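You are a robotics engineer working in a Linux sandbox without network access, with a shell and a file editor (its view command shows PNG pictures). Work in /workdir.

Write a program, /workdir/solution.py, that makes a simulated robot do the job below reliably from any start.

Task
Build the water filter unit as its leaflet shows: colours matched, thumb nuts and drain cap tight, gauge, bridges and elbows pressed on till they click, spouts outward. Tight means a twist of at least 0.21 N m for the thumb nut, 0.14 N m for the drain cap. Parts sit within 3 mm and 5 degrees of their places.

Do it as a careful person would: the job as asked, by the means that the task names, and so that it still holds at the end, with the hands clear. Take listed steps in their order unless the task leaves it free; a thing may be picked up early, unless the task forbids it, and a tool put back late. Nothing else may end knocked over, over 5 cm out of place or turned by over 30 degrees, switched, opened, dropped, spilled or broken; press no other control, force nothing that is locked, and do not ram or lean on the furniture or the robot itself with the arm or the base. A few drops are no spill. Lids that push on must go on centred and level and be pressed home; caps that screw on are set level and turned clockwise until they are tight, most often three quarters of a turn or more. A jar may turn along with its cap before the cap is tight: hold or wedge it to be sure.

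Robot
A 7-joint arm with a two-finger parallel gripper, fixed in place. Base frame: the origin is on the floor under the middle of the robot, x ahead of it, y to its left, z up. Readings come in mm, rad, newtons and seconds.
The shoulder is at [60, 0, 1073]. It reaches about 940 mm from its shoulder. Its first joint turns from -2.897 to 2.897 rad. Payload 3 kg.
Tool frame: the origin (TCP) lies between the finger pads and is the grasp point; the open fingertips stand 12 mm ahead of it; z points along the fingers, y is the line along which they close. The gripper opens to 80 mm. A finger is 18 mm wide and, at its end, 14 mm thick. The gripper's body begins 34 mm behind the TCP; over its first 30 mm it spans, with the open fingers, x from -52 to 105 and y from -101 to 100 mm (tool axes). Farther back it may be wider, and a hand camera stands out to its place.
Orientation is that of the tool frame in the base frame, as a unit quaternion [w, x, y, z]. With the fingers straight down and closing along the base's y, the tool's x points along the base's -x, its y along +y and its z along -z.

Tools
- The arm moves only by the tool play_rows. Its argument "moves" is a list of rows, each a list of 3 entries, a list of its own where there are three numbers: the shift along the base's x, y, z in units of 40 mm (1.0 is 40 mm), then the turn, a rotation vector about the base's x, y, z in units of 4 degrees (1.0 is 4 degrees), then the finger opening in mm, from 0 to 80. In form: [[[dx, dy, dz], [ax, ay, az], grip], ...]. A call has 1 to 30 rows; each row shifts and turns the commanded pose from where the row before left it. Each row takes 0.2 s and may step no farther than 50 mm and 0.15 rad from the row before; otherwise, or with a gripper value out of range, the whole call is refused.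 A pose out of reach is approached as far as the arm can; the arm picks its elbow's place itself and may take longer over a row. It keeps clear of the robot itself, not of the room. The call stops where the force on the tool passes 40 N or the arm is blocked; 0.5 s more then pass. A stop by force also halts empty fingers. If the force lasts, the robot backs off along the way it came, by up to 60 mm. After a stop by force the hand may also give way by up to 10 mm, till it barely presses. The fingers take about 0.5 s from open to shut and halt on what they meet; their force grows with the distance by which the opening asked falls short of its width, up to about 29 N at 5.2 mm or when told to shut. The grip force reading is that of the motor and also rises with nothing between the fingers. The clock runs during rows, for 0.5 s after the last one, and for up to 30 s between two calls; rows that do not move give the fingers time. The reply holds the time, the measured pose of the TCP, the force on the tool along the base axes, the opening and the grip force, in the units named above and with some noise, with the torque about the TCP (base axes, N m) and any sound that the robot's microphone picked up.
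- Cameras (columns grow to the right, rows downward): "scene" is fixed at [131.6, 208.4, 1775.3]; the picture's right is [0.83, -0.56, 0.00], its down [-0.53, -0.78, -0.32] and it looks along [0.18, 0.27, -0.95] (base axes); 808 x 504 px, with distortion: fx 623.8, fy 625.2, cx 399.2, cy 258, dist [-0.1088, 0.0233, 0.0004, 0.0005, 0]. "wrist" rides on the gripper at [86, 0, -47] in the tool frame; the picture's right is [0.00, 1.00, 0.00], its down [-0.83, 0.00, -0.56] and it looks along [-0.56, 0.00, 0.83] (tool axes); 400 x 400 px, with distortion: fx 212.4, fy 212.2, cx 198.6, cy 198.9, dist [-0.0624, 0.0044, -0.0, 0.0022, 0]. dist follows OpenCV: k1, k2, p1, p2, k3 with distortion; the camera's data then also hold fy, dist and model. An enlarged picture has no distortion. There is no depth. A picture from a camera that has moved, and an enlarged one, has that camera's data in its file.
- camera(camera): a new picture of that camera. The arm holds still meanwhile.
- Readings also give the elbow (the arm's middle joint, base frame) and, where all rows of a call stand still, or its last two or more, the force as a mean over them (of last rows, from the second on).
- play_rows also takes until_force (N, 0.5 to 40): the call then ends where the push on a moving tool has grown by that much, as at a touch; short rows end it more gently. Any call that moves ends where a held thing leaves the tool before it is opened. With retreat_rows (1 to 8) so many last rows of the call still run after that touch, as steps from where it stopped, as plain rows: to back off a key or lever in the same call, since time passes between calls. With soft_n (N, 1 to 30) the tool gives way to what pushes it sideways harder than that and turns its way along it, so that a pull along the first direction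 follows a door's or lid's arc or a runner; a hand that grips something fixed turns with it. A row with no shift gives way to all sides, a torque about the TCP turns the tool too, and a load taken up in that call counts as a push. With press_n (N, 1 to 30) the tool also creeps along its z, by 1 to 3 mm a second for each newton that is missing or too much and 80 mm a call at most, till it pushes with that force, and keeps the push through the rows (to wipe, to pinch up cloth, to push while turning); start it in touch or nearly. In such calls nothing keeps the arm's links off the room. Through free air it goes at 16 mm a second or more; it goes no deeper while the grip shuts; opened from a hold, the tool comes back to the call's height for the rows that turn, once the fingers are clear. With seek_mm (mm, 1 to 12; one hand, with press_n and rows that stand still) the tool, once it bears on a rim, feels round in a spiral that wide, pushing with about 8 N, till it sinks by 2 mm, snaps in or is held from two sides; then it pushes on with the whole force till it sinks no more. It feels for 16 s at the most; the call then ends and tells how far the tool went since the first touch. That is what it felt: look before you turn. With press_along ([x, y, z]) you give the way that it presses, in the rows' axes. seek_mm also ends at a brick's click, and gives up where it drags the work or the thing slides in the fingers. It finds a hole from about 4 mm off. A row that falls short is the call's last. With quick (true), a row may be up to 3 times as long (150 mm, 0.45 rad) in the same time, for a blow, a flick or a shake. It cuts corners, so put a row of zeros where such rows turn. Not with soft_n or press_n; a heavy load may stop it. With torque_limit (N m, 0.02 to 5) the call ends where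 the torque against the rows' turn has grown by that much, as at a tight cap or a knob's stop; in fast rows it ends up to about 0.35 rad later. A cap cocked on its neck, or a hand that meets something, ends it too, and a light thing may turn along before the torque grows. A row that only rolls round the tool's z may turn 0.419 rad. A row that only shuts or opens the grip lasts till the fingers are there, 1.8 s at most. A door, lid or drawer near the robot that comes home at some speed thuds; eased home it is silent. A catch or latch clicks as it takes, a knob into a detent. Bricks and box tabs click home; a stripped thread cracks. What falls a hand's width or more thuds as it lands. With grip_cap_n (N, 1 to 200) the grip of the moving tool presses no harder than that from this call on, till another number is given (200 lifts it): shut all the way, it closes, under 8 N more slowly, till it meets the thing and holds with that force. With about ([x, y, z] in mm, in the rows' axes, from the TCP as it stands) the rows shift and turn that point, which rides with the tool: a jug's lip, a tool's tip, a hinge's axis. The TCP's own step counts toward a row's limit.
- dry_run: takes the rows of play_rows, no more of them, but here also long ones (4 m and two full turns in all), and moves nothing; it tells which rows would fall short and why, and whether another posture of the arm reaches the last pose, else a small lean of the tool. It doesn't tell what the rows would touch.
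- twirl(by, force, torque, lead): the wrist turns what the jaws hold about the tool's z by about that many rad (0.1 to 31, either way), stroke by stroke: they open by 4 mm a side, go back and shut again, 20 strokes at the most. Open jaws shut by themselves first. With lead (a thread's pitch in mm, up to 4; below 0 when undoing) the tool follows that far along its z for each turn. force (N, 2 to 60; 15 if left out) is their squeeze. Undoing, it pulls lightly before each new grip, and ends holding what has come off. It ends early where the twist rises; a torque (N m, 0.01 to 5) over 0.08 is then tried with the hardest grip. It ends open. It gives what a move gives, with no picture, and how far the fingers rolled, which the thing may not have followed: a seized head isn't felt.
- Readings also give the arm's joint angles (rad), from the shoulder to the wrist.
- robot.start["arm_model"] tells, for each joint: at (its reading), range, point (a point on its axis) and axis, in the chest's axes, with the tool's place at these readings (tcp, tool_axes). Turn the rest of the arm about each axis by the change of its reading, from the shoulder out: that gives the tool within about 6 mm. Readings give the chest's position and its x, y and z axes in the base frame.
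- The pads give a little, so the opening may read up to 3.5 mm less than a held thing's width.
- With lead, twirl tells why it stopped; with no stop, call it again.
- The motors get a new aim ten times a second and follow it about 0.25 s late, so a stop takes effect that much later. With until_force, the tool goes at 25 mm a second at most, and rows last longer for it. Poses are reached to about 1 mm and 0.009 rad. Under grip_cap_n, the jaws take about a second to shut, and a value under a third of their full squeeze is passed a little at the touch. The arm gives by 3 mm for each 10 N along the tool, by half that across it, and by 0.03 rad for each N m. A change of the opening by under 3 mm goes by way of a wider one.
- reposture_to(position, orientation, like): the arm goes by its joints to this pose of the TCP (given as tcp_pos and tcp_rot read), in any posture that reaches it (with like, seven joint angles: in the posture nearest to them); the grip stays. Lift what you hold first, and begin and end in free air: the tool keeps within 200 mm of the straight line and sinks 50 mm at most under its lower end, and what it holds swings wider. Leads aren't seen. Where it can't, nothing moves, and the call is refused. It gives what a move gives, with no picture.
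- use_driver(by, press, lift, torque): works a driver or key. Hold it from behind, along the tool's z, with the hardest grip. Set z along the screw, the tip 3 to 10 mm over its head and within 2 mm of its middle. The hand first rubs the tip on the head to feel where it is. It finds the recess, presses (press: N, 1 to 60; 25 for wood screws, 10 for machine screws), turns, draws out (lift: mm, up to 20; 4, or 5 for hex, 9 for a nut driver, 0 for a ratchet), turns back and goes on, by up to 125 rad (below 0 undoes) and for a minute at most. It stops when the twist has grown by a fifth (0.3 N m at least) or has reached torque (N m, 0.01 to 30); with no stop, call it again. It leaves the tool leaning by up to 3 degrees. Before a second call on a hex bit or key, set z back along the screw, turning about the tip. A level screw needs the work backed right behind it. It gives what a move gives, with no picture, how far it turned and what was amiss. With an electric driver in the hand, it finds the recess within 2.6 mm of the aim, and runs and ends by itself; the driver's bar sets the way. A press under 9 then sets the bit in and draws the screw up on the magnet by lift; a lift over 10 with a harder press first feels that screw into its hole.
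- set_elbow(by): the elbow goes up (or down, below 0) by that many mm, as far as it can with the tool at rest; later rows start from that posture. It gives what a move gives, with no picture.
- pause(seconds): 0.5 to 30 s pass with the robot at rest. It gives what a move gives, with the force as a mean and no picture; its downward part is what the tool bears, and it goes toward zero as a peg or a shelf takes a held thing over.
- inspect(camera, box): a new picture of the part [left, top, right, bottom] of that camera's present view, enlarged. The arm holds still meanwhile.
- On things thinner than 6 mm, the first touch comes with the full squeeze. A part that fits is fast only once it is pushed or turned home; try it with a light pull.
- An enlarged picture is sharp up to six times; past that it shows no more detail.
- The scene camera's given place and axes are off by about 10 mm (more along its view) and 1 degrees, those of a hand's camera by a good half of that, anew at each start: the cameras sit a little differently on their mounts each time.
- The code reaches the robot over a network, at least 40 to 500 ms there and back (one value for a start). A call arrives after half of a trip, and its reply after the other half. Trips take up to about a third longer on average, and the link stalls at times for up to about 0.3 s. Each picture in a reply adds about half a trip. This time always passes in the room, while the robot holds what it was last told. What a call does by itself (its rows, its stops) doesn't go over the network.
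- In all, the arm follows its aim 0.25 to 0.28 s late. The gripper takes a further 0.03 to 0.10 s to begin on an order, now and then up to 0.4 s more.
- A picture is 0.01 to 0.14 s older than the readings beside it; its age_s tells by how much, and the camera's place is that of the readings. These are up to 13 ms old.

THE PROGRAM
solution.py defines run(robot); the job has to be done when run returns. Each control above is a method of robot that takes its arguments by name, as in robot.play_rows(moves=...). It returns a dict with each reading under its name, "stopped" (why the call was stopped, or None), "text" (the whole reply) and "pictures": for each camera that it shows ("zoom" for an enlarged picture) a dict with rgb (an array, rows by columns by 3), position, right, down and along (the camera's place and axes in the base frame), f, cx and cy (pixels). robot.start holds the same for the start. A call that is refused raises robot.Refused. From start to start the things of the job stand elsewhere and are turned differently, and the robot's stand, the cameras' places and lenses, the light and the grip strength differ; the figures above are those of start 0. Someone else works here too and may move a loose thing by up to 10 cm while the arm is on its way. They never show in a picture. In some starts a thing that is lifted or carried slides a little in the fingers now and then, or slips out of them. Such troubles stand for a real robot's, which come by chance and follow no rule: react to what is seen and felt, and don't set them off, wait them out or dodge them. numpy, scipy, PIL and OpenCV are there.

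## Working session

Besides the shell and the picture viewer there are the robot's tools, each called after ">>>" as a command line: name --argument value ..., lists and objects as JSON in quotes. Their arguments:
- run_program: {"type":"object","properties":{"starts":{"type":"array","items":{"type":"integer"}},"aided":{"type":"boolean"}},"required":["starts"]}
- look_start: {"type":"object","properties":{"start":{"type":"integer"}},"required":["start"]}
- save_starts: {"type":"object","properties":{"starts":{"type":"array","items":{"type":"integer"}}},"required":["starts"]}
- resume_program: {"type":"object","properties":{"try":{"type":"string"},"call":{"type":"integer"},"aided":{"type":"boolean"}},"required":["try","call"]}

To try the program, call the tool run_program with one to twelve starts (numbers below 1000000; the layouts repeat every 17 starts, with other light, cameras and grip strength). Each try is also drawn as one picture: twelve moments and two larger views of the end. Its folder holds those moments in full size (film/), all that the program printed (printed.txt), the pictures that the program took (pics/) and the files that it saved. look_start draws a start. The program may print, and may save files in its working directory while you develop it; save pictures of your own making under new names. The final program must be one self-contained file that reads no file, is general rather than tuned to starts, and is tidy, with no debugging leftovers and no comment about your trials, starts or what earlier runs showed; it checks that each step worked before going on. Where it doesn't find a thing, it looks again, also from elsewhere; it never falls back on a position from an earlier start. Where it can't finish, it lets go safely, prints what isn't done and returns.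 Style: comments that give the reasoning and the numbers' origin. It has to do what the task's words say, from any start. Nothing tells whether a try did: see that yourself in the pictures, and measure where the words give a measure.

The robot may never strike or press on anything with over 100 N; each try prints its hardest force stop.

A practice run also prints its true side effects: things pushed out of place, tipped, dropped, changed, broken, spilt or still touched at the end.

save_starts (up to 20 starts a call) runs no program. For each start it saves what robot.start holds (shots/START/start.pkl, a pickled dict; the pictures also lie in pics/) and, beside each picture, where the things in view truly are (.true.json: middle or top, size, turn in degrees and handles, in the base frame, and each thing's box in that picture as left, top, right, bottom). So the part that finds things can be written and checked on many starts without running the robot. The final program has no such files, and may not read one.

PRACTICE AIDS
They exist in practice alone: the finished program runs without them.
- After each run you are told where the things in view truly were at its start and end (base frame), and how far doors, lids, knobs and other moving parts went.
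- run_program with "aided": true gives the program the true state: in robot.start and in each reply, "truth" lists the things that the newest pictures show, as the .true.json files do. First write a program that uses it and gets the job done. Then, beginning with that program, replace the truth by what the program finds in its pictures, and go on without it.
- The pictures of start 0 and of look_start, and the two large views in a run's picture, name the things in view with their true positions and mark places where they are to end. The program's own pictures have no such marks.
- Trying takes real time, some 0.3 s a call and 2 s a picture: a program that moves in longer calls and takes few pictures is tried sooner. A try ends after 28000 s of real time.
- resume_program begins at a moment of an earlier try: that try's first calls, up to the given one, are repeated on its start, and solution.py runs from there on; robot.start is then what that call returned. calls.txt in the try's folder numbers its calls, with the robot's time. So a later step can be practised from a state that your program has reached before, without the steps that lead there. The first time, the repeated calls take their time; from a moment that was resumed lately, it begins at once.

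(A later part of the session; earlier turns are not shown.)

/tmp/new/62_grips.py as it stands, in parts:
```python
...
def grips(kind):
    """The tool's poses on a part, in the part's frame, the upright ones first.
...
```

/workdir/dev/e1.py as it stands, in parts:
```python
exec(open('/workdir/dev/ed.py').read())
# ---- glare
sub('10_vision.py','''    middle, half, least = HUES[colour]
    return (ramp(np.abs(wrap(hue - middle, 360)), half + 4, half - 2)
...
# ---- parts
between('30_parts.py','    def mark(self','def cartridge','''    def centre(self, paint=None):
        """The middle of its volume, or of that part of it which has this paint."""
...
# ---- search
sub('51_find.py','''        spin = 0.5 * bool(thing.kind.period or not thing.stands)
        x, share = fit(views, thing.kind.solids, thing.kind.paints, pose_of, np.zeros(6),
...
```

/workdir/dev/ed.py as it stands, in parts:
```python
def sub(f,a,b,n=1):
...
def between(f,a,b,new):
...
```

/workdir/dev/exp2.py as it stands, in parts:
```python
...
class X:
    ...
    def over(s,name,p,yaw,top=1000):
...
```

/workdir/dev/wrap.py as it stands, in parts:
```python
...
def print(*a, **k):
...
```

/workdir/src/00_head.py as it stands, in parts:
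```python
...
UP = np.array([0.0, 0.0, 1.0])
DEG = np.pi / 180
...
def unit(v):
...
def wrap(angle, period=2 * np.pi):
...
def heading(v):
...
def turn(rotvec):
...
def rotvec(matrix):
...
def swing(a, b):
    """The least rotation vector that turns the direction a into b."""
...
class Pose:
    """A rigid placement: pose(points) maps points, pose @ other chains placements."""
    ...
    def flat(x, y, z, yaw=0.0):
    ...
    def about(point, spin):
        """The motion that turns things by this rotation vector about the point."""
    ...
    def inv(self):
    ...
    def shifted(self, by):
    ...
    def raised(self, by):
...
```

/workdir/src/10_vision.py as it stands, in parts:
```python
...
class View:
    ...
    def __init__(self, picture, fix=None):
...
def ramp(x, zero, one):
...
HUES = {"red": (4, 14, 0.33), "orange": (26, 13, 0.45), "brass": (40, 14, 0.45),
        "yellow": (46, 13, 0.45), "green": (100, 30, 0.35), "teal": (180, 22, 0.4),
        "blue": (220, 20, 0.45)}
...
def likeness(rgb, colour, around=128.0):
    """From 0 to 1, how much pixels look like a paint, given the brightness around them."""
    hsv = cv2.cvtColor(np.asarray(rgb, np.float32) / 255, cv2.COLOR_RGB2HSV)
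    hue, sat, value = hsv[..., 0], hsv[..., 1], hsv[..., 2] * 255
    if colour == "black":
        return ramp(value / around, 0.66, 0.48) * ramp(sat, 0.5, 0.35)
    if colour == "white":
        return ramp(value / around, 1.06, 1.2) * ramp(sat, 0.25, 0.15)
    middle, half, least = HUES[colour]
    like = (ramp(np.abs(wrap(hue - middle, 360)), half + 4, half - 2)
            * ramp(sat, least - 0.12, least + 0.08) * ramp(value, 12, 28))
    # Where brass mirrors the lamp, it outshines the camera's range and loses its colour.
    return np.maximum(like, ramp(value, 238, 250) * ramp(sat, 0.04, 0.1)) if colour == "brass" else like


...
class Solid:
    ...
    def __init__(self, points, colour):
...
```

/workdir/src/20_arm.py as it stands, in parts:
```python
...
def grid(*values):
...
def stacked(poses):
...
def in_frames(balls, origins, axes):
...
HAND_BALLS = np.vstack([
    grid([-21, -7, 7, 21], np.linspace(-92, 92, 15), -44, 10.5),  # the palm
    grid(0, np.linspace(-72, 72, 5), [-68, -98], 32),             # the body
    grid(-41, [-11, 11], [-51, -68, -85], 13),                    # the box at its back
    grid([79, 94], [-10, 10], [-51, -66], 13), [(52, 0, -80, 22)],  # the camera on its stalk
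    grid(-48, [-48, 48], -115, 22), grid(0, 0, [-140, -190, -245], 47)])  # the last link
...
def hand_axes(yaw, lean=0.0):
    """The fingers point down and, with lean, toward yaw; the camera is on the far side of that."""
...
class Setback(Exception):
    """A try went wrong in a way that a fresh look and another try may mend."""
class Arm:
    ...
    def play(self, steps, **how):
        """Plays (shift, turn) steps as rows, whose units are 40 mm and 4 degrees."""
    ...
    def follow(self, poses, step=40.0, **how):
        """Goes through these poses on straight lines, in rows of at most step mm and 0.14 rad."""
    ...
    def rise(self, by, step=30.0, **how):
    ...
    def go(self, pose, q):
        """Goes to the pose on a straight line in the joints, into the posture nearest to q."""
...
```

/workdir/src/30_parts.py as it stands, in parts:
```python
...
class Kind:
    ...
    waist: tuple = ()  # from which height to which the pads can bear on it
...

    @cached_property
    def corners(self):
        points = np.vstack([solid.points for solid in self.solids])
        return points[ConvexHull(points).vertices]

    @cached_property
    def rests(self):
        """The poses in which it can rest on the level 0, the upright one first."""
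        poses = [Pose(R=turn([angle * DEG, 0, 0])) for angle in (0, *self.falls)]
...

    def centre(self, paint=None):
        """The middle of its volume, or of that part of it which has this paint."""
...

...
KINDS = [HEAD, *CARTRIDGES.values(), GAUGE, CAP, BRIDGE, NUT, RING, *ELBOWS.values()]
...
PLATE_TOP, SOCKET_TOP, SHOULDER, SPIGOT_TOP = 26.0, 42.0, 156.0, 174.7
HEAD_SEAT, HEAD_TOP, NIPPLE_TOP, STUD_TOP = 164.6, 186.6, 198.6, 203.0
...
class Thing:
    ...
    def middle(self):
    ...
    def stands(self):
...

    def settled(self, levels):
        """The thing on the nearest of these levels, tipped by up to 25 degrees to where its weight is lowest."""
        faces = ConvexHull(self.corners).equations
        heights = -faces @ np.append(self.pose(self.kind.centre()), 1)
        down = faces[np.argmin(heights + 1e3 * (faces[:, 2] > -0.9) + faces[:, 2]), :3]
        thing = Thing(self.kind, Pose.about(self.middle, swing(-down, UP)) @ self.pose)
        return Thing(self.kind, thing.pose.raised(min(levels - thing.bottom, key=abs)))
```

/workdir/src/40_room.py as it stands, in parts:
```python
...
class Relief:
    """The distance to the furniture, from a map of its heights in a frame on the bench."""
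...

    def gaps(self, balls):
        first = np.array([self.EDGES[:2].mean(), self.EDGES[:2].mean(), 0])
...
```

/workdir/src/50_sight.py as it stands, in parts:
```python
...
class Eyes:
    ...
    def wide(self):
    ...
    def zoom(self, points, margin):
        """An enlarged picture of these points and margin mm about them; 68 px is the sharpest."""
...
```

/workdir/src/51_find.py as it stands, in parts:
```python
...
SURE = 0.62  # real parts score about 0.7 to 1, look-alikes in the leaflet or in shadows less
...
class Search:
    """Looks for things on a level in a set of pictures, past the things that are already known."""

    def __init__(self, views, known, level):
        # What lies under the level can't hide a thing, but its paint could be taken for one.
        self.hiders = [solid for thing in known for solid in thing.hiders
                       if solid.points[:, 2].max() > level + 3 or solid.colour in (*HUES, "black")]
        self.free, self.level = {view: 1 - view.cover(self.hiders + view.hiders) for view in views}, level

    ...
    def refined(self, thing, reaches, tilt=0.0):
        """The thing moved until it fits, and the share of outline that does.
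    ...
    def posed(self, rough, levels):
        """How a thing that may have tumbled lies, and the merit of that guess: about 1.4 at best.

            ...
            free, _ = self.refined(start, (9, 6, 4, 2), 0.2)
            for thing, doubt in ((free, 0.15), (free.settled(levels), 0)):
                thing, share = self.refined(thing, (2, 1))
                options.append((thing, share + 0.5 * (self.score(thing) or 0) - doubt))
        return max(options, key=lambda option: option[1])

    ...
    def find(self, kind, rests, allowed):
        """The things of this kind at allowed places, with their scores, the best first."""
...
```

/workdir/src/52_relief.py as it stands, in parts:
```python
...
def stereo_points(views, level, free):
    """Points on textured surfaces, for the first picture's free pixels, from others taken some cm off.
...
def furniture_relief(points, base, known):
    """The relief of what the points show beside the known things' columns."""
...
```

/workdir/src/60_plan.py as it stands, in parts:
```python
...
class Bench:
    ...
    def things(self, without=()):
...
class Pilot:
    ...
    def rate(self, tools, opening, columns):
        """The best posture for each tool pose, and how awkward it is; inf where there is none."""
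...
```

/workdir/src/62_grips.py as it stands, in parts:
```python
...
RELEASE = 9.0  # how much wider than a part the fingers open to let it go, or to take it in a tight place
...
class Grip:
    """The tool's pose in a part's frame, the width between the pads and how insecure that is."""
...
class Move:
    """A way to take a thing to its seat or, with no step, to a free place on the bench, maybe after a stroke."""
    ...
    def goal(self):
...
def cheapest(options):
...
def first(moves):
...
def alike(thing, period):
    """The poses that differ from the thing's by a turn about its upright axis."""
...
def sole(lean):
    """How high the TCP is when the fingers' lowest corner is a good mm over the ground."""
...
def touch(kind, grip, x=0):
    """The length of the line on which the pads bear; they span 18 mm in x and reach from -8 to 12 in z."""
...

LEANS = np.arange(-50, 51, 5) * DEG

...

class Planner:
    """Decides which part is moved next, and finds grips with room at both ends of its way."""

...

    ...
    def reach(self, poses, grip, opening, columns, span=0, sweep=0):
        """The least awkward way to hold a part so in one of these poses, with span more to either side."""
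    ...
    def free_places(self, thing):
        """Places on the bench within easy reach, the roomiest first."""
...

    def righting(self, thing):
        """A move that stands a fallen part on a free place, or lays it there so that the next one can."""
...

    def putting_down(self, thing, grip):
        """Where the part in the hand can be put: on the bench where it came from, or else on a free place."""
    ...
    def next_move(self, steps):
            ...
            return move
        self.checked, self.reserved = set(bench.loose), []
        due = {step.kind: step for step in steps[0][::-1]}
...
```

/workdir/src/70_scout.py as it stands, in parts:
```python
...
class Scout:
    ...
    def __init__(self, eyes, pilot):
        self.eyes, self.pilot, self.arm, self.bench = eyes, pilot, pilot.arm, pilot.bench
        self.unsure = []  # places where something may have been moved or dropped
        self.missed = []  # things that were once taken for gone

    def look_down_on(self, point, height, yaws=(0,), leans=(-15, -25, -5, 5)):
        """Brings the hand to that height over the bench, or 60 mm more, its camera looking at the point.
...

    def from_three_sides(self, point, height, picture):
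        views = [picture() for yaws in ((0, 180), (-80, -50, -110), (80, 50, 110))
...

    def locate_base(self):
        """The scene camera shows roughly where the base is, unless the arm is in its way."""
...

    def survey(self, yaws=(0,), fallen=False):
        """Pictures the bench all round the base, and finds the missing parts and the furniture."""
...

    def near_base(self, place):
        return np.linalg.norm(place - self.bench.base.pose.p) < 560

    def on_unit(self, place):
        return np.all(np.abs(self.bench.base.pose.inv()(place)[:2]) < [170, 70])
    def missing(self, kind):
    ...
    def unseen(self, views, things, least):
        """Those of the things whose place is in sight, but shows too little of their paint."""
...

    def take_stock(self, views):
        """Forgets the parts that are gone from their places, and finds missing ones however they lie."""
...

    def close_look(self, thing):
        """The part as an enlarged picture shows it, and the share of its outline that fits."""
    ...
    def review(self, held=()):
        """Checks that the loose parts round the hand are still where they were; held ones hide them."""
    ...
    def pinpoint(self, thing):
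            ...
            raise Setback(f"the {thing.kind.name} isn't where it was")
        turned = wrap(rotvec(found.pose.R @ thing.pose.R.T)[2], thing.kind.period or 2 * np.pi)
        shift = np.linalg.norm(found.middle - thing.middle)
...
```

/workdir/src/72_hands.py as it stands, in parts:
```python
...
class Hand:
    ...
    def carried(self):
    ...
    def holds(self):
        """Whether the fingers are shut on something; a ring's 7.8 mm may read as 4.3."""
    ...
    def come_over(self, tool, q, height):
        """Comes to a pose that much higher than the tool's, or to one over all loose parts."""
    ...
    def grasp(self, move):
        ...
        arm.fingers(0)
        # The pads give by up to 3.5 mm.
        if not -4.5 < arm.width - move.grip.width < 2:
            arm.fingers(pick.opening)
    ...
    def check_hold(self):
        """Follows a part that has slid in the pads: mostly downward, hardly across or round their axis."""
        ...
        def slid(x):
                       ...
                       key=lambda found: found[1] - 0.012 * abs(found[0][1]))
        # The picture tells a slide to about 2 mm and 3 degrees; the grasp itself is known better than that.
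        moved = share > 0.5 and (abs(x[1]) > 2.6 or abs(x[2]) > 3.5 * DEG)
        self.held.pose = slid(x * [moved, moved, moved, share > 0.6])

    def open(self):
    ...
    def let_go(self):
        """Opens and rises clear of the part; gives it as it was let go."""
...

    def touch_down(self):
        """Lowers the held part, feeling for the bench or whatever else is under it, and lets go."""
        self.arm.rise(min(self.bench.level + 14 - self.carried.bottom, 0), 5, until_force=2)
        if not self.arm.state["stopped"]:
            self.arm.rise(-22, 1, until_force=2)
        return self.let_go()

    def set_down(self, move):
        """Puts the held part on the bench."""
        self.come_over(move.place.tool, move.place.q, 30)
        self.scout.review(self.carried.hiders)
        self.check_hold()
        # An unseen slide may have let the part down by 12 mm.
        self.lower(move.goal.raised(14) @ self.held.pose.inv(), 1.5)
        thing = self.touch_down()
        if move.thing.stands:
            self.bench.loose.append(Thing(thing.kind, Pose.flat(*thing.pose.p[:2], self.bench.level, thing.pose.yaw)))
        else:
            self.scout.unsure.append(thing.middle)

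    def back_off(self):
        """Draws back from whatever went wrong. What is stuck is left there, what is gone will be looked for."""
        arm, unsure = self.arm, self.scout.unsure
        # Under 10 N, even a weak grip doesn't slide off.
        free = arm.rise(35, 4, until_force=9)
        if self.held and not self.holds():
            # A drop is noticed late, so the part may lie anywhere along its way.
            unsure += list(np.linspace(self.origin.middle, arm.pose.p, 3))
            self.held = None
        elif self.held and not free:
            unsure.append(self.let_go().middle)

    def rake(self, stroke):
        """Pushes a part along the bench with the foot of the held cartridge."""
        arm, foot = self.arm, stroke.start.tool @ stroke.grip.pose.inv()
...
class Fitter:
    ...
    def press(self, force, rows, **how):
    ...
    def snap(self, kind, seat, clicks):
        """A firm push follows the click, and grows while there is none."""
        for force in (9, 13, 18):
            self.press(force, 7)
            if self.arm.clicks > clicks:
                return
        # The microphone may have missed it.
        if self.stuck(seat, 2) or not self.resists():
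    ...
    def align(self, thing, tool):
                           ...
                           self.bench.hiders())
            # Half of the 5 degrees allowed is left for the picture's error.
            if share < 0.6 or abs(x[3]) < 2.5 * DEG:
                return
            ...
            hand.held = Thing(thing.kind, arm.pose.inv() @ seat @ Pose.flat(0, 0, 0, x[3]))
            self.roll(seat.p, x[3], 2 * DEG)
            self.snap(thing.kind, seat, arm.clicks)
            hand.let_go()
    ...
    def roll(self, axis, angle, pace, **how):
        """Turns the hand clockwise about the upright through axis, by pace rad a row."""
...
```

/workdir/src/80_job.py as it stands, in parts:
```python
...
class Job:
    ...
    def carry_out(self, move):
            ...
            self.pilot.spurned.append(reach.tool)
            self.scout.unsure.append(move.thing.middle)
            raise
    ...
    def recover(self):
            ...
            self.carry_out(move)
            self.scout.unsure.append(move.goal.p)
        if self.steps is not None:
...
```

View /workdir/dev/t.png

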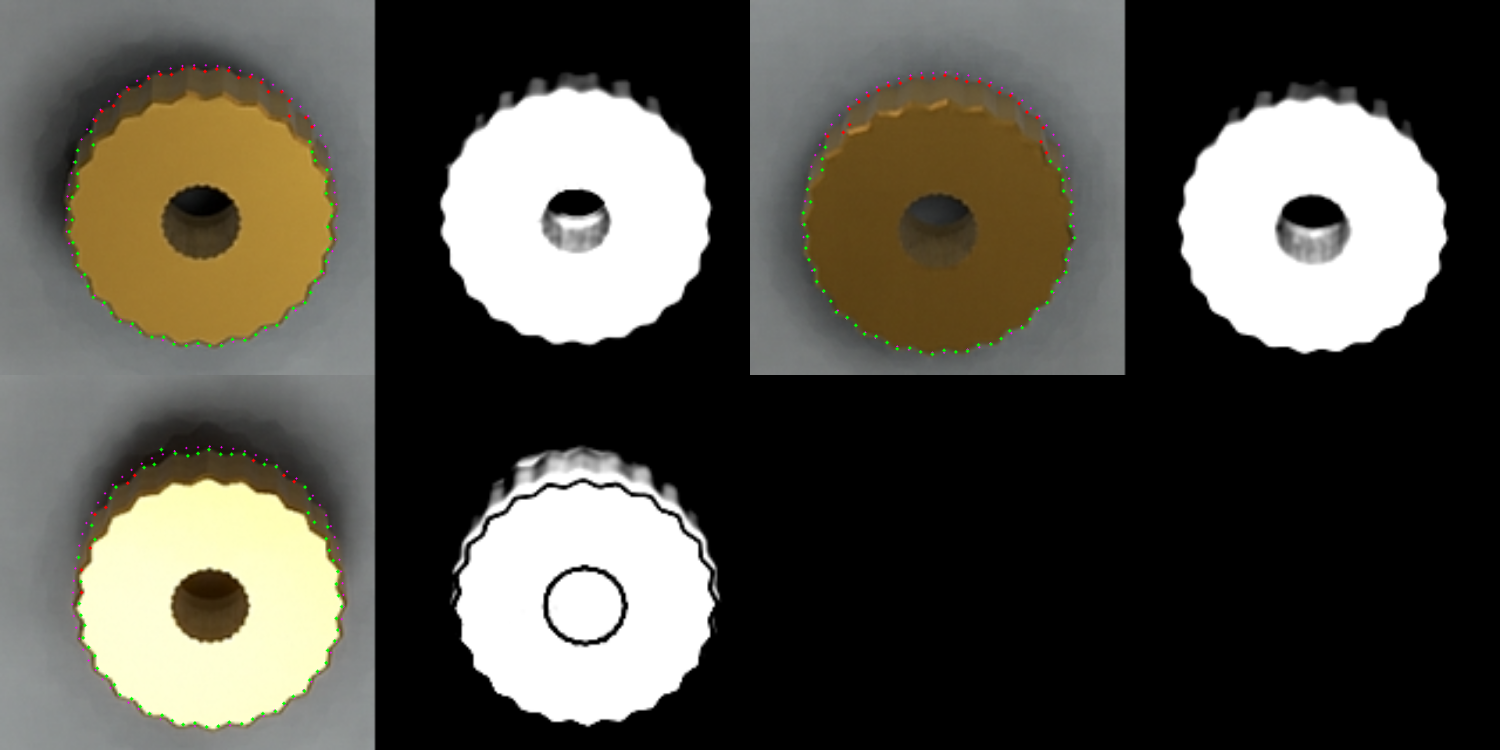

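```bash
cd /workdir && cat > dev/e2.py <<'E'
exec(open('/workdir/dev/ed.py').read())
sub('10_vision.py','ramp(value, 238, 250) * ramp(sat, 0.04, 0.1))','ramp(value, 205, 240) * ramp(sat, 0.06, 0.14) * (abs(hue - 60) < 25))')
sub('10_vision.py','''    return np.maximum(like, ramp(value, 205, 240) * ramp(sat, 0.06, 0.14) * (abs(hue - 60) < 25)) if colour == "brass" else like''',
'''    glare = colour == "brass" and ramp(value, 205, 240) * ramp(sat, 0.06, 0.14) * (np.abs(hue - 60) < 25)
    return np.maximum(like, glare)''')
sub('30_parts.py','''    def centre(self''','''    @cached_property
    def undersides(self):
        """The outward normals of the faces on which it can rest: those that its centre is right over."""
        faces, centre = ConvexHull(self.corners).equations, np.append(self.centre(), 1)
        below = centre - (faces @ centre)[:, None] * faces * [1, 1, 1, 0]
        return faces[(below @ faces.T).max(1) < 0.01, :3]

    def centre(self''')
between('30_parts.py','    def settled(self',None,'''    def settled(self, levels):
        """The thing tipped onto the nearest face that it can rest on, on the nearest of these levels."""
        down = min(self.kind.undersides @ self.pose.R.T, key=lambda normal: normal[2])
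        thing = Thing(self.kind, Pose.about(self.middle, swing(down, -UP)) @ self.pose)
        return Thing(self.kind, thing.pose.raised(min(levels - thing.bottom, key=abs)))
''')
sub('51_find.py','''    def __init__(self, views, known, level):
        # What lies under the level can't hide a thing, but its paint could be taken for one.
        self.hiders = [solid for thing in known for solid in thing.hiders
                       if solid.points[:, 2].max() > level + 3 or solid.colour in (*HUES, "black")]''',
'''    def __init__(self, views, known, level, paints=()):
        # What lies under the level can't hide a thing, but its paint could be taken for the thing's.
        similar = {*paints, *(["orange", "brass", "yellow"] if {"orange", "brass", "yellow"} & {*paints} else [])}
        self.hiders = [solid for thing in known for solid in thing.hiders
                       if solid.points[:, 2].max() > level + 3 or solid.colour in similar & {*HUES, "black"}]''')
sub('51_find.py','''            for thing, doubt in ((free, 0.15), (free.settled(levels), 0)):
                thing, share = self.refined(thing, (2, 1))
                options.append((thing, share + 0.5 * (self.score(thing) or 0) - doubt))''',
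'''            for thing, doubt in ((free, 0.15), (free.settled(levels), 0)):
                thing, share = self.refined(thing, (2, 1))
                options.append((thing, share + 0.5 * (self.score(thing) or 0) - doubt - 0.04 * (not thing.stands)))''')
sub('40_room.py','''    def gaps(self, balls):''','''    def without(self, place, radius):
        """The same, but with nothing low within that radius of the place."""
        x, y = self.EDGES[:-1] + 6 - self.frame.inv()(place)[:2, None]
        return Relief(self.frame, self.tops * ((np.hypot(x[:, None], y) > radius) | (self.tops > 70)))

    def gaps(self, balls):''')
# ---- scout
sub('70_scout.py','''        self.unsure = []  # places where something may have been moved or dropped
        self.missed = []  # things that were once taken for gone
''','''        self.unsure = []    # guesses at where things that were moved or dropped may be
        self.missed = []    # things that were once taken for gone
        self.sought = []    # the kinds that were still missing after the last search all over the bench
        self.before = None  # a Search in the pictures of the bench as it was at first
        self.yaws = itertools.cycle((-50, 50, 0, -90, 90))
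''')
between('70_scout.py','    def from_three_sides','    def locate_base','''    def from_three_sides(self, point, height, leans, picture):
        views = [picture() for yaws in ((0, 180), (-80, -50, -110), (80, 50, 110))
                 if self.look_down_on(point, height, yaws, leans)]
        return views or [picture()]

    def search(self, views, thing):
        return Search(views, self.bench.things([thing]), thing.bottom, thing.kind.paints)

''')
between('70_scout.py','    def survey(','    def near_base','''    def tour(self, yaw):
        """Stops at places from which the camera sees the bench all round the base."""
        for aim in ((-290, 130), (-300, -80), (0, -100), (230, -80), (230, 150), (130, 330), (0, 150), (-200, 330)):
            if self.look_down_on(self.bench.base.pose([*aim, 0]), 370, (yaw, yaw / 2, 0), (-22, -15, -5, 5)):
                yield self.arm.pose

    def survey(self):
        """Finds the parts as they are laid out, and the furniture; gives the pictures."""
        bench, groups = self.bench, []
        for pose in self.tour(0):
            groups.append([self.eyes.wide()])
            # Two steps at right angles let edges of any direction show their parallax.
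            for side in (-1, 1):
                self.arm.follow([pose.shifted(pose.R @ [50, side * 35, 0] * [1, 1, 0])])
                groups[-1].append(self.eyes.wide())
        views = sum(groups, [])
        for kind in filter(self.missing, KINDS):
            found = Search(views, bench.things(), bench.level).find(kind, kind.rests[:1], self.near_base)
            bench.loose += [thing for score, thing in found[:self.missing(kind)] if score > SURE]
        # The bench goes on behind the base, where the leaflet stands.
        places = [thing.pose.p for thing in bench.things()] + list(bench.base.pose(grid([-160, 160], 200, 0)))
        bench.area = cv2.convexHull(np.float32(places)[:, :2].copy())
        self.before = Search([group[0] for group in groups], bench.things(), bench.level)
        points = np.vstack([stereo_points(group, bench.level, self.before.free[group[0]]) for group in groups])
        bench.furniture = furniture_relief(points, bench.base.pose, bench.columns())
        return views

''')
between('70_scout.py','    def take_stock(','    def close_look','''    def take_stock(self, views, guesses=()):
        """Forgets the parts that are gone from their places, and finds missing ones however they lie."""
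        bench = self.bench
        for thing in self.unseen(views, bench.loose, 0.3):
            bench.loose.remove(thing)
        for kind in filter(self.missing, KINDS):
            found = [(self.search(views, thing).score(thing) or 0, thing) for thing in guesses if thing.kind is kind]
            for height in (0, PLATE_TOP, SHOULDER, HEAD_TOP):
                search = Search(views, bench.things(), bench.level + height, kind.paints)
                found += search.find(kind, kind.rests, self.on_unit if height > PLATE_TOP else self.in_open)
            tried = []
            # What showed there from the first is most likely a look-alike.
            for score, thing in sorted(found, key=lambda pair: self.old(pair[1]) - pair[0]):
                fresh = all(np.linalg.norm((thing.middle - other)[:2]) > 30 for other in tried)
                if self.missing(kind) and score > 0.35 and fresh and len(tried) < kind.count + 2:
                    tried.append(thing.middle)
                    self.examine(thing)

    def old(self, thing):
        return max(self.before.score(thing) or 0, 0)

    def examine(self, rough):
        """Looks closely from three sides at what may be a part, and if it is one, notes how it lies."""
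        bench = self.bench
        # Seen steeply, a part's sides mirror the bench and lose their colour.
        views = self.from_three_sides(rough.middle, 220, (0, -8, -16, -25), lambda: self.eyes.zoom(rough.corners, 25))
        search, under = self.search(views, rough), np.array([[[*rough.middle[:2], 0, 15]]])
        levels = [bench.level] + [column[6] for column in bench.columns() if gaps(under, column[None]) < 0]
        thing, merit = search.posed(rough, np.array(levels))
        # A part that is half covered fits badly, but it gives itself away by being new there.
        if merit > 0.9 or merit > 0.62 and (search.score(thing) or 0) - self.old(thing) > 0.4:
            if thing.pose.tilt < 8 * DEG:
                thing.pose = Pose.about(thing.middle, swing(thing.pose.R[:, 2], UP)) @ thing.pose
            bench.loose.append(thing)
            # The fingers may brush what it lies against.
            bench.furniture = bench.furniture.without(thing.middle, 40)

    def look_again(self, all_over=False):
        """Looks where something may have changed and, if parts have gone missing, all over the bench."""
        while self.unsure:
            place = np.append(self.unsure[-1].middle[:2], self.bench.level)
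            here = [thing for thing in self.unsure if np.linalg.norm((thing.middle - place)[:2]) < 90]
            self.unsure = [thing for thing in self.unsure if thing not in here]
            self.take_stock(self.from_three_sides(place, 280, (-15, -25, -5, 5), self.eyes.wide), here)
        for _ in range(2):
            if all_over or any(self.missing(kind) for kind in KINDS if kind not in self.sought):
                self.take_stock([self.eyes.wide() for _ in self.tour(next(self.yaws))])
                all_over = False
        self.sought = list(filter(self.missing, KINDS))

    def lose(self, thing):
        self.bench.loose.remove(thing)
        self.unsure.append(thing)

''')
sub('70_scout.py','''    def on_unit(self''','''    def in_open(self, place):
        """The leaflet pictures the parts, and these pictures seem to lie under it."""
        return self.near_base(place) and self.bench.furniture.gaps(np.array([[[*place + 40 * UP, 0]]]))[0] > 0

    def on_unit(self''')
sub('70_scout.py','''        turned = wrap(rotvec(found.pose.R @ thing.pose.R.T)[2], thing.kind.period or 2 * np.pi)''',
'''        turned = wrap(rotvec(found.pose.R @ thing.pose.R.T)[2], thing.period or 2 * np.pi)''')
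# ---- righting
between('62_grips.py','LEANS = np','class Planner','''@lru_cache(32)
def fallen_grips(kind, pose):
    """The ways to hold a part as it lies, closing along one of its axes, the best first."""
    corners, axis, options = pose(kind.corners), pose.R[:, 2], []
    if kind.period:
        lines = pose.R.T
    elif Thing(kind, pose).period:
        lines = [unit(np.cross(axis, UP)), axis]
    else:
        lines = [turn(yaw * UP)[0] for yaw in np.arange(0, 180, 30) * DEG]
    for line, side, lean, lower, short in itertools.product(
            [line for line in lines if abs(line[2]) < 0.8], (-np.pi / 2, np.pi / 2),
            np.array([-50, -45, -40, -30, -15, 0, 10, 20, 25, 30]) * DEG, (0,) if kind.period else (0, 6), (0, 5)):
        R, p = hand_axes(heading(line) + side, lean), pose([0, 0, kind.grips[0] - lower])
        across = (corners - p) @ R[:, 1]
        p += R[:, 1] * (across.min() + across.max()) / 2 - short * R[:, 2]
        p[2] = max(p[2], corners[:, 2].min() + sole(lean))
        grip = pose.inv() @ Pose(p, R)
        # The palm begins 34 mm behind the TCP.
        if np.ptp(across) < 55 and touch(kind, grip) >= 4 and grip.inv()(kind.corners)[:, 2].min() > -31:
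            cost = 0.2 * lean ** 2 + 0.02 * short + abs(line[2]) + 0.3 * ramp(touch(kind, grip), 12, 4)
            options.append(Grip(grip, np.ptp(across), cost))
    return sorted(options, key=lambda grip: grip.cost)


@lru_cache
def lowest_hand(lean):
    """The tool's lowest pose at that lean over the level 0."""
    R = hand_axes(0, lean)
    return Pose(UP * max(sole(lean), 8 - np.min(HAND_BALLS[:, :3] @ R[2] - HAND_BALLS[:, 3])), R)


@lru_cache(32)
def turnings(kind, pose, stand):
    """The ways to stand a fallen part up, or else to lay it on its side, by leaning the hand, the best first.

    Each has a cost, a grip and the pose in which the part is let go: over the origin, with its top toward x.
    The bench lets the lean change by 80 degrees or so; a part drops and tips the rest of the way by itself.
    """
    foot, options = kind.corners[kind.corners[:, 2] < 1, 1].max(), []
    totter = 0.7 * np.arctan(2 * foot / kind.corners[:, 2].max()) if stand else 0.2
    rests = kind.rests[:1] if stand else [rest for rest in kind.rests if 0 < rest.tilt < 3]
    for grip, lean in itertools.product(fallen_grips(kind, pose), np.arange(-65, 51, 5) * DEG):
        turned = lowest_hand(lean) @ grip.pose.inv()
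        miss = min(np.arccos(np.clip(turned.R[2] @ rest.R[2], -1, 1)) if kind.period else abs(turned.tilt - rest.tilt)
                   for rest in rests) / totter
        if miss < (1 if stand else 3):
            thing = Thing(kind, Pose.flat(0, 0, 0, -heading(turned.R[:, 2])) @ turned)
            drop = max(thing.bottom, 0)
            if drop < 20:
                cost = grip.cost + 0.8 * miss ** 2 + 0.05 * drop
                options.append((cost, grip, thing.pose.shifted(-np.append(thing.middle[:2], thing.bottom - drop))))
    return sorted(options, key=lambda option: option[0])


''')
between('62_grips.py','    def righting(self','    def putting_down','''    def turning(self, thing, stand, spots, columns):
        """The best way to stand a fallen part up, or to lay it down, at one of the spots."""
        best = Move(thing)
        for cost, grip, turned in turnings(thing.kind, thing.pose, stand):
            if not spots or cost >= best.cost - 1:
                break
            pick = self.pick(thing, grip, columns)
            if cost + pick.cost < best.cost - 0.5:
                place = self.reach([spot @ turned for spot in spots], grip, grip.width + RELEASE, columns)
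                best = cheapest([best, Move(thing, grip, pick, place, cost + pick.cost + place.cost)])
        return best

    def righting(self, thing):
        """A move that stands a fallen part on a free place, or lays it where the next one can."""
        kind, columns = thing.kind, self.bench.columns([thing])
        spots = [Pose.flat(*place, yaw) for place in itertools.islice(self.free_places(thing), 10)
                 for yaw in np.arange(0, 360, 20) * DEG]
        move = self.turning(thing, True, spots, columns)
        if move or not spots:
            return move
        lying = Thing(kind, Pose.flat(0, 0, 0, np.pi / 2) @ kind.rests[1])
        lying = lying.pose.shifted(-lying.middle * [1, 1, 0])
        costs = np.min([cost + self.pilot.rate([spot @ lying @ grip.pose for spot in spots],
                                               grip.width + 2 * RELEASE, columns)[1]
                        for cost, grip, _ in turnings(kind, lying, True)[:16]], 0)
        costs[self.pilot.room(in_frames(grid(0, 0, kind.waist, 35), *stacked([spot @ lying for spot in spots])),
                              columns, 1) < 0] = np.inf
        # It lands a little off, so the yaws next to the chosen one have to be good as well.
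        costs = ndimage.maximum_filter1d(costs.reshape(-1, 18), 3, mode="wrap").ravel()
        return self.turning(thing, False, [spot for spot, cost in zip(spots, costs) if cost < costs.min() + 0.5], columns)

''')
sub('62_grips.py','''        self.checked, self.reserved = set(bench.loose), []''','''        self.checked, self.reserved = {thing for thing in bench.loose if thing.stands}, []''')
# ---- hands
sub('72_hands.py','''        # The pads give by up to 3.5 mm.
        if not -4.5 < arm.width - move.grip.width < 2:''','''        # The pads give by up to 3.5 mm; a fallen part may shift as they shut.
        if not (move.grip.width - 4.5 if thing.stands else 3) < arm.width < move.grip.width + 2:''')
sub('72_hands.py','''        self.held.pose = slid(x * [moved, moved, moved, share > 0.6])''',
'''        self.held.pose = slid(x * [moved, moved, moved, share > 0.6 and abs(x[3]) > 4.5 * DEG])''')
sub('72_hands.py','to about 2 mm and 3 degrees; the grasp','to about 2 mm and 3 or 4 degrees; the grasp')
between('72_hands.py','    def touch_down','    def rake','''    def touch_down(self):
        """Lowers the held part, feeling for the bench or whatever else is under it, and lets go."""
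        self.arm.rise(min(self.bench.level + 14 - self.carried.bottom, 0), 5, until_force=2)
        if not self.arm.state["stopped"]:
            hand = in_frames(HAND_BALLS, *stacked([self.arm.pose]))[0]
            room = np.min(hand[:, 2] - hand[:, 3]) - self.bench.level
            self.arm.rise(-min(22, room - 6), 1, until_force=2)
        return self.let_go()

    def set_down(self, move):
        """Puts the held part on the bench."""
        self.come_over(move.place.tool, move.place.q, 30)
        self.scout.review(self.carried.hiders)
        self.check_hold()
        # An unseen slide may have let the part down by 12 mm.
        tool = move.goal @ self.held.pose.inv() if move.thing.stands else move.place.tool
        self.lower(tool.raised(14), 1.5)
        thing = self.touch_down().settled(np.array([self.bench.level]))
        (self.bench.loose if move.thing.stands else self.scout.unsure).append(thing)

    def back_off(self):
        """Draws back from whatever went wrong. What is stuck is left there, what is gone will be looked for."""
        arm, unsure = self.arm, self.scout.unsure
        # Under 10 N, even a weak grip doesn't slide off.
        free = arm.rise(35, 4, until_force=9)
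        if self.held and not self.holds():
            # A drop is noticed late, so the part may lie anywhere along its way.
            way = (arm.pose.p - self.origin.middle) * [1, 1, 0]
            unsure += [Thing(self.held.kind, self.origin.pose.shifted(share * way)) for share in (0, 1, 0.5)]
            self.held = None
        elif self.held and not free:
            unsure.append(self.let_go())

''')
sub('72_hands.py','''        self.scout.unsure.append(thing.middle)
        raise Setback(f"the {thing.kind.name} doesn't sit''','''        self.scout.unsure.append(thing)
        raise Setback(f"the {thing.kind.name} doesn't sit''')
sub('72_hands.py','''        for force in (9, 13, 18):
            self.press(force, 7)
            if self.arm.clicks > clicks:
                return
''','''        for force in (9, 13, 18, 18):
            self.press(force, 7)
            if self.arm.clicks > clicks:
                return
            # The push also bends the arm sideways, by 0.15 mm a newton, which cants the part.
            self.arm.play([(np.array(self.arm.state["force"]) * [0.2, 0.2, 0], np.zeros(3))])
''')
sub('72_hands.py','''            # Half of the 5 degrees allowed is left for the picture's error.
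            if share < 0.6 or abs(x[3]) < 2.5 * DEG:''','''            # Of the 5 degrees allowed, 1.5 are left for the picture's error.
            if share < 0.6 or abs(x[3]) < 3.5 * DEG:''')
sub('72_hands.py','''            self.roll(seat.p, x[3], 2 * DEG)
''','''            # The pads yield by some degrees before it comes loose, so it is turned too far and back.
            self.roll(seat.p, x[3] + np.sign(x[3]) * 8 * DEG, 2 * DEG)
            self.roll(seat.p, -np.sign(x[3]) * 8 * DEG, 2 * DEG)
''')
sub('80_job.py','self.scout.unsure.append(move.thing.middle)','self.scout.unsure.append(move.thing)')
sub('80_job.py','self.scout.unsure.append(move.goal.p)','self.scout.unsure.append(Thing(move.thing.kind, move.goal))')
E
python3 dev/e2.py && cat dev/pl.py dev/x_elbow.py dev/x_stop.py && sed -i 's/S=Search(views,known,c\[.mid.\]\[2\]-R.middle\[2\])/S=Search(views,known,c["mid"][2]-R.middle[2],kind.paints)/' dev/ex1.py && export OMP_NUM_THREADS=1 && python3 dev/ex1.py dev/cases.pkl 'start24 (932|1114|1318|1221|1352)|start16 1122|start22 (795|396)|start11 (1061|204)|start10 421' && python3 - <<'E'
exec(open('/workdir/dev/lib.py').read())
for k in KINDS[:2]+KINDS[5:11]: print(k.name, sorted({(int(round(np.arccos(-n[2])/DEG))) for n in k.undersides}), len(k.undersides))
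E
```

```text
exec(open('/workdir/dev/lib.py').read())
import time
class R: 
    def __init__(s,st): s.start=st
def world(s):
    D=pickle.load(open(f'/workdir/dev/lay{s}.pkl','rb'))
    arm=Arm(R(D['start'])); b=Bench(arm.chain.shoulder); K=[Thing(KN[n],Pose(p,Rm)) for n,p,Rm in D['things']]
    b.base=K[0]; b.loose=K[1:]; b.furniture=furniture_relief(np.load(f'/workdir/dev/pts{s}.npy'),K[0].pose,b.columns())
    b.area=cv2.convexHull(np.float32([t.pose.p for t in K]+list(K[0].pose(grid([-160,160],200,0))))[:,:2].copy())
    return b,Planner(Pilot(arm,b))
if __name__=='__main__':
  for s in map(int,sys.argv[1:]):
    b,P=world(s); out=[]; t=time.time(); steps=leaflet(list(CARTRIDGES)); Bi=b.base.pose.inv()
    for n in range(45):
        if not steps: break
        m=P.next_move(steps)
        if not m:
            m.step=steps[0][0]; m.thing=next(t for t in b.loose if t.kind is m.step.kind)
        th=m.thing; at='%s(%d,%d)'%(th.kind.name.split()[-1][:4],*Bi(th.pose.p)[:2])
        if not m: out.append('**STUCK '+at)
        elif m.cost>1.1 or not m.step: out.append(at+('' if m.step else '>(%d,%d)'%tuple(Bi(m.goal.p)[:2]))+' %.1f+%.1f'%(m.pick.cost,m.place.cost)+(' L%d'%(180-m.pick.tool.tilt/DEG+.5) if m.pick.tool.tilt<3.1 else '')+(' s%.1f'%m.pick.q[2] if m.pick.q[2] else '')+(' SW' if m.pick.sweep else ''))
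        if m.stroke:
            k=m.stroke; out.append('RAKE %s(%d,%d)>(%d,%d) c%.1f L%d slant%d'%(k.thing.kind.name,*Bi(k.thing.pose.p)[:2],*Bi(k.moved.p)[:2],k.cost,180.5-k.start.tool.tilt/DEG,.5+(k.start.tool@k.grip.pose.inv()).tilt/DEG)); k.thing.pose=k.moved
        b.loose.remove(th)
        if m.step:
            steps[0].remove(m.step); b.fitted.append(Thing(th.kind,b.base.pose@m.step.seat)); steps=[g for g in steps if g]
        else: b.loose.append(Thing(th.kind,m.goal))
    print(s,'%.0fs'%(time.time()-t),*out,sep='; ',flush=True)
_snap = Fitter.snap
_lower = Hand.lower
def _lower2(h, goal, q, *s):
    if h.held and h.held.kind in ELBOWS.values() and len(s) == 2:
        foot = goal @ h.held.pose
        goal = Pose.about(foot.p, 12 * DEG * UP) @ goal
        h.held.pose = h.held.pose @ Pose.flat(0, 0, 0, -12 * DEG)
    return _lower(h, goal, q, *s)
Hand.lower = _lower2
_work = Job.advance
def _work2(job):
    if len(DEV['marks']) >= STOP: job.patience = 0; return
    _work(job)
Job.advance = _work2
STOP = 5
start10 421 gauge REAL [241. -81.  14.] t0 m1.20 sc0.91 [-0.1 -1.  -0.1] t 0 1s
start11 204 bridge REAL [ 82. 129.   8.] t90 m1.34 sc0.97 [-0.  -0.2 -0.3] t 90 3s
start11 1061 bridge REAL [  6. 189.  19.] t89 m1.19 sc0.96 [-0.2 -0.5  0.4] t 90 3s
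start16 1122 red elbow REAL [-103.   25.  202.] t0 m0.88 sc0.00 [-29.   28.   -8.2] t 0 2s
start22 396 drain cap REAL [355. -73.  15.] t41 m0.70 sc0.59 [-0.  -0.8  0.3] t 44 2s
start22 795 drain cap REAL [355. -74.  15.] t41 m0.67 sc0.59 [ 0.1 -0.6  0.3] t 44 2s
start24 932 thumb nut REAL [-285.  -17.    8.] t0 m0.95 sc0.85 [-0.1 -0.   0.6] t 0 2s
start24 1114 thumb nut REAL [-285.  -17.    8.] t0 m0.93 sc0.85 [-0.1 -0.2  0.6] t 0 2s
start24 1221 thumb nut REAL [-287.  -27.    8.] t0 m0.86 sc0.85 [ 0.4 -0.5  0.6] t 0 2s
start24 1318 thumb nut REAL [-287.  -27.    8.] t0 m0.92 sc0.85 [ 0.2 -0.1  0.6] t 0 2s
start24 1352 thumb nut REAL [-287.  -27.    8.] t0 m0.89 sc0.86 [ 0.2 -0.2  0.6] t 0 2s
head [0, 90, 147, 180] 58
orange cartridge [0, 90, 180] 156
gauge [0, 65, 90, 180] 236
drain cap [0, 90, 180] 156
bridge [0, 90, 135, 180] 88
thumb nut [0, 90, 180] 156
seal ring [0, 90, 180] 156
red elbow [0, 50, 90, 135, 146, 180] 140
```

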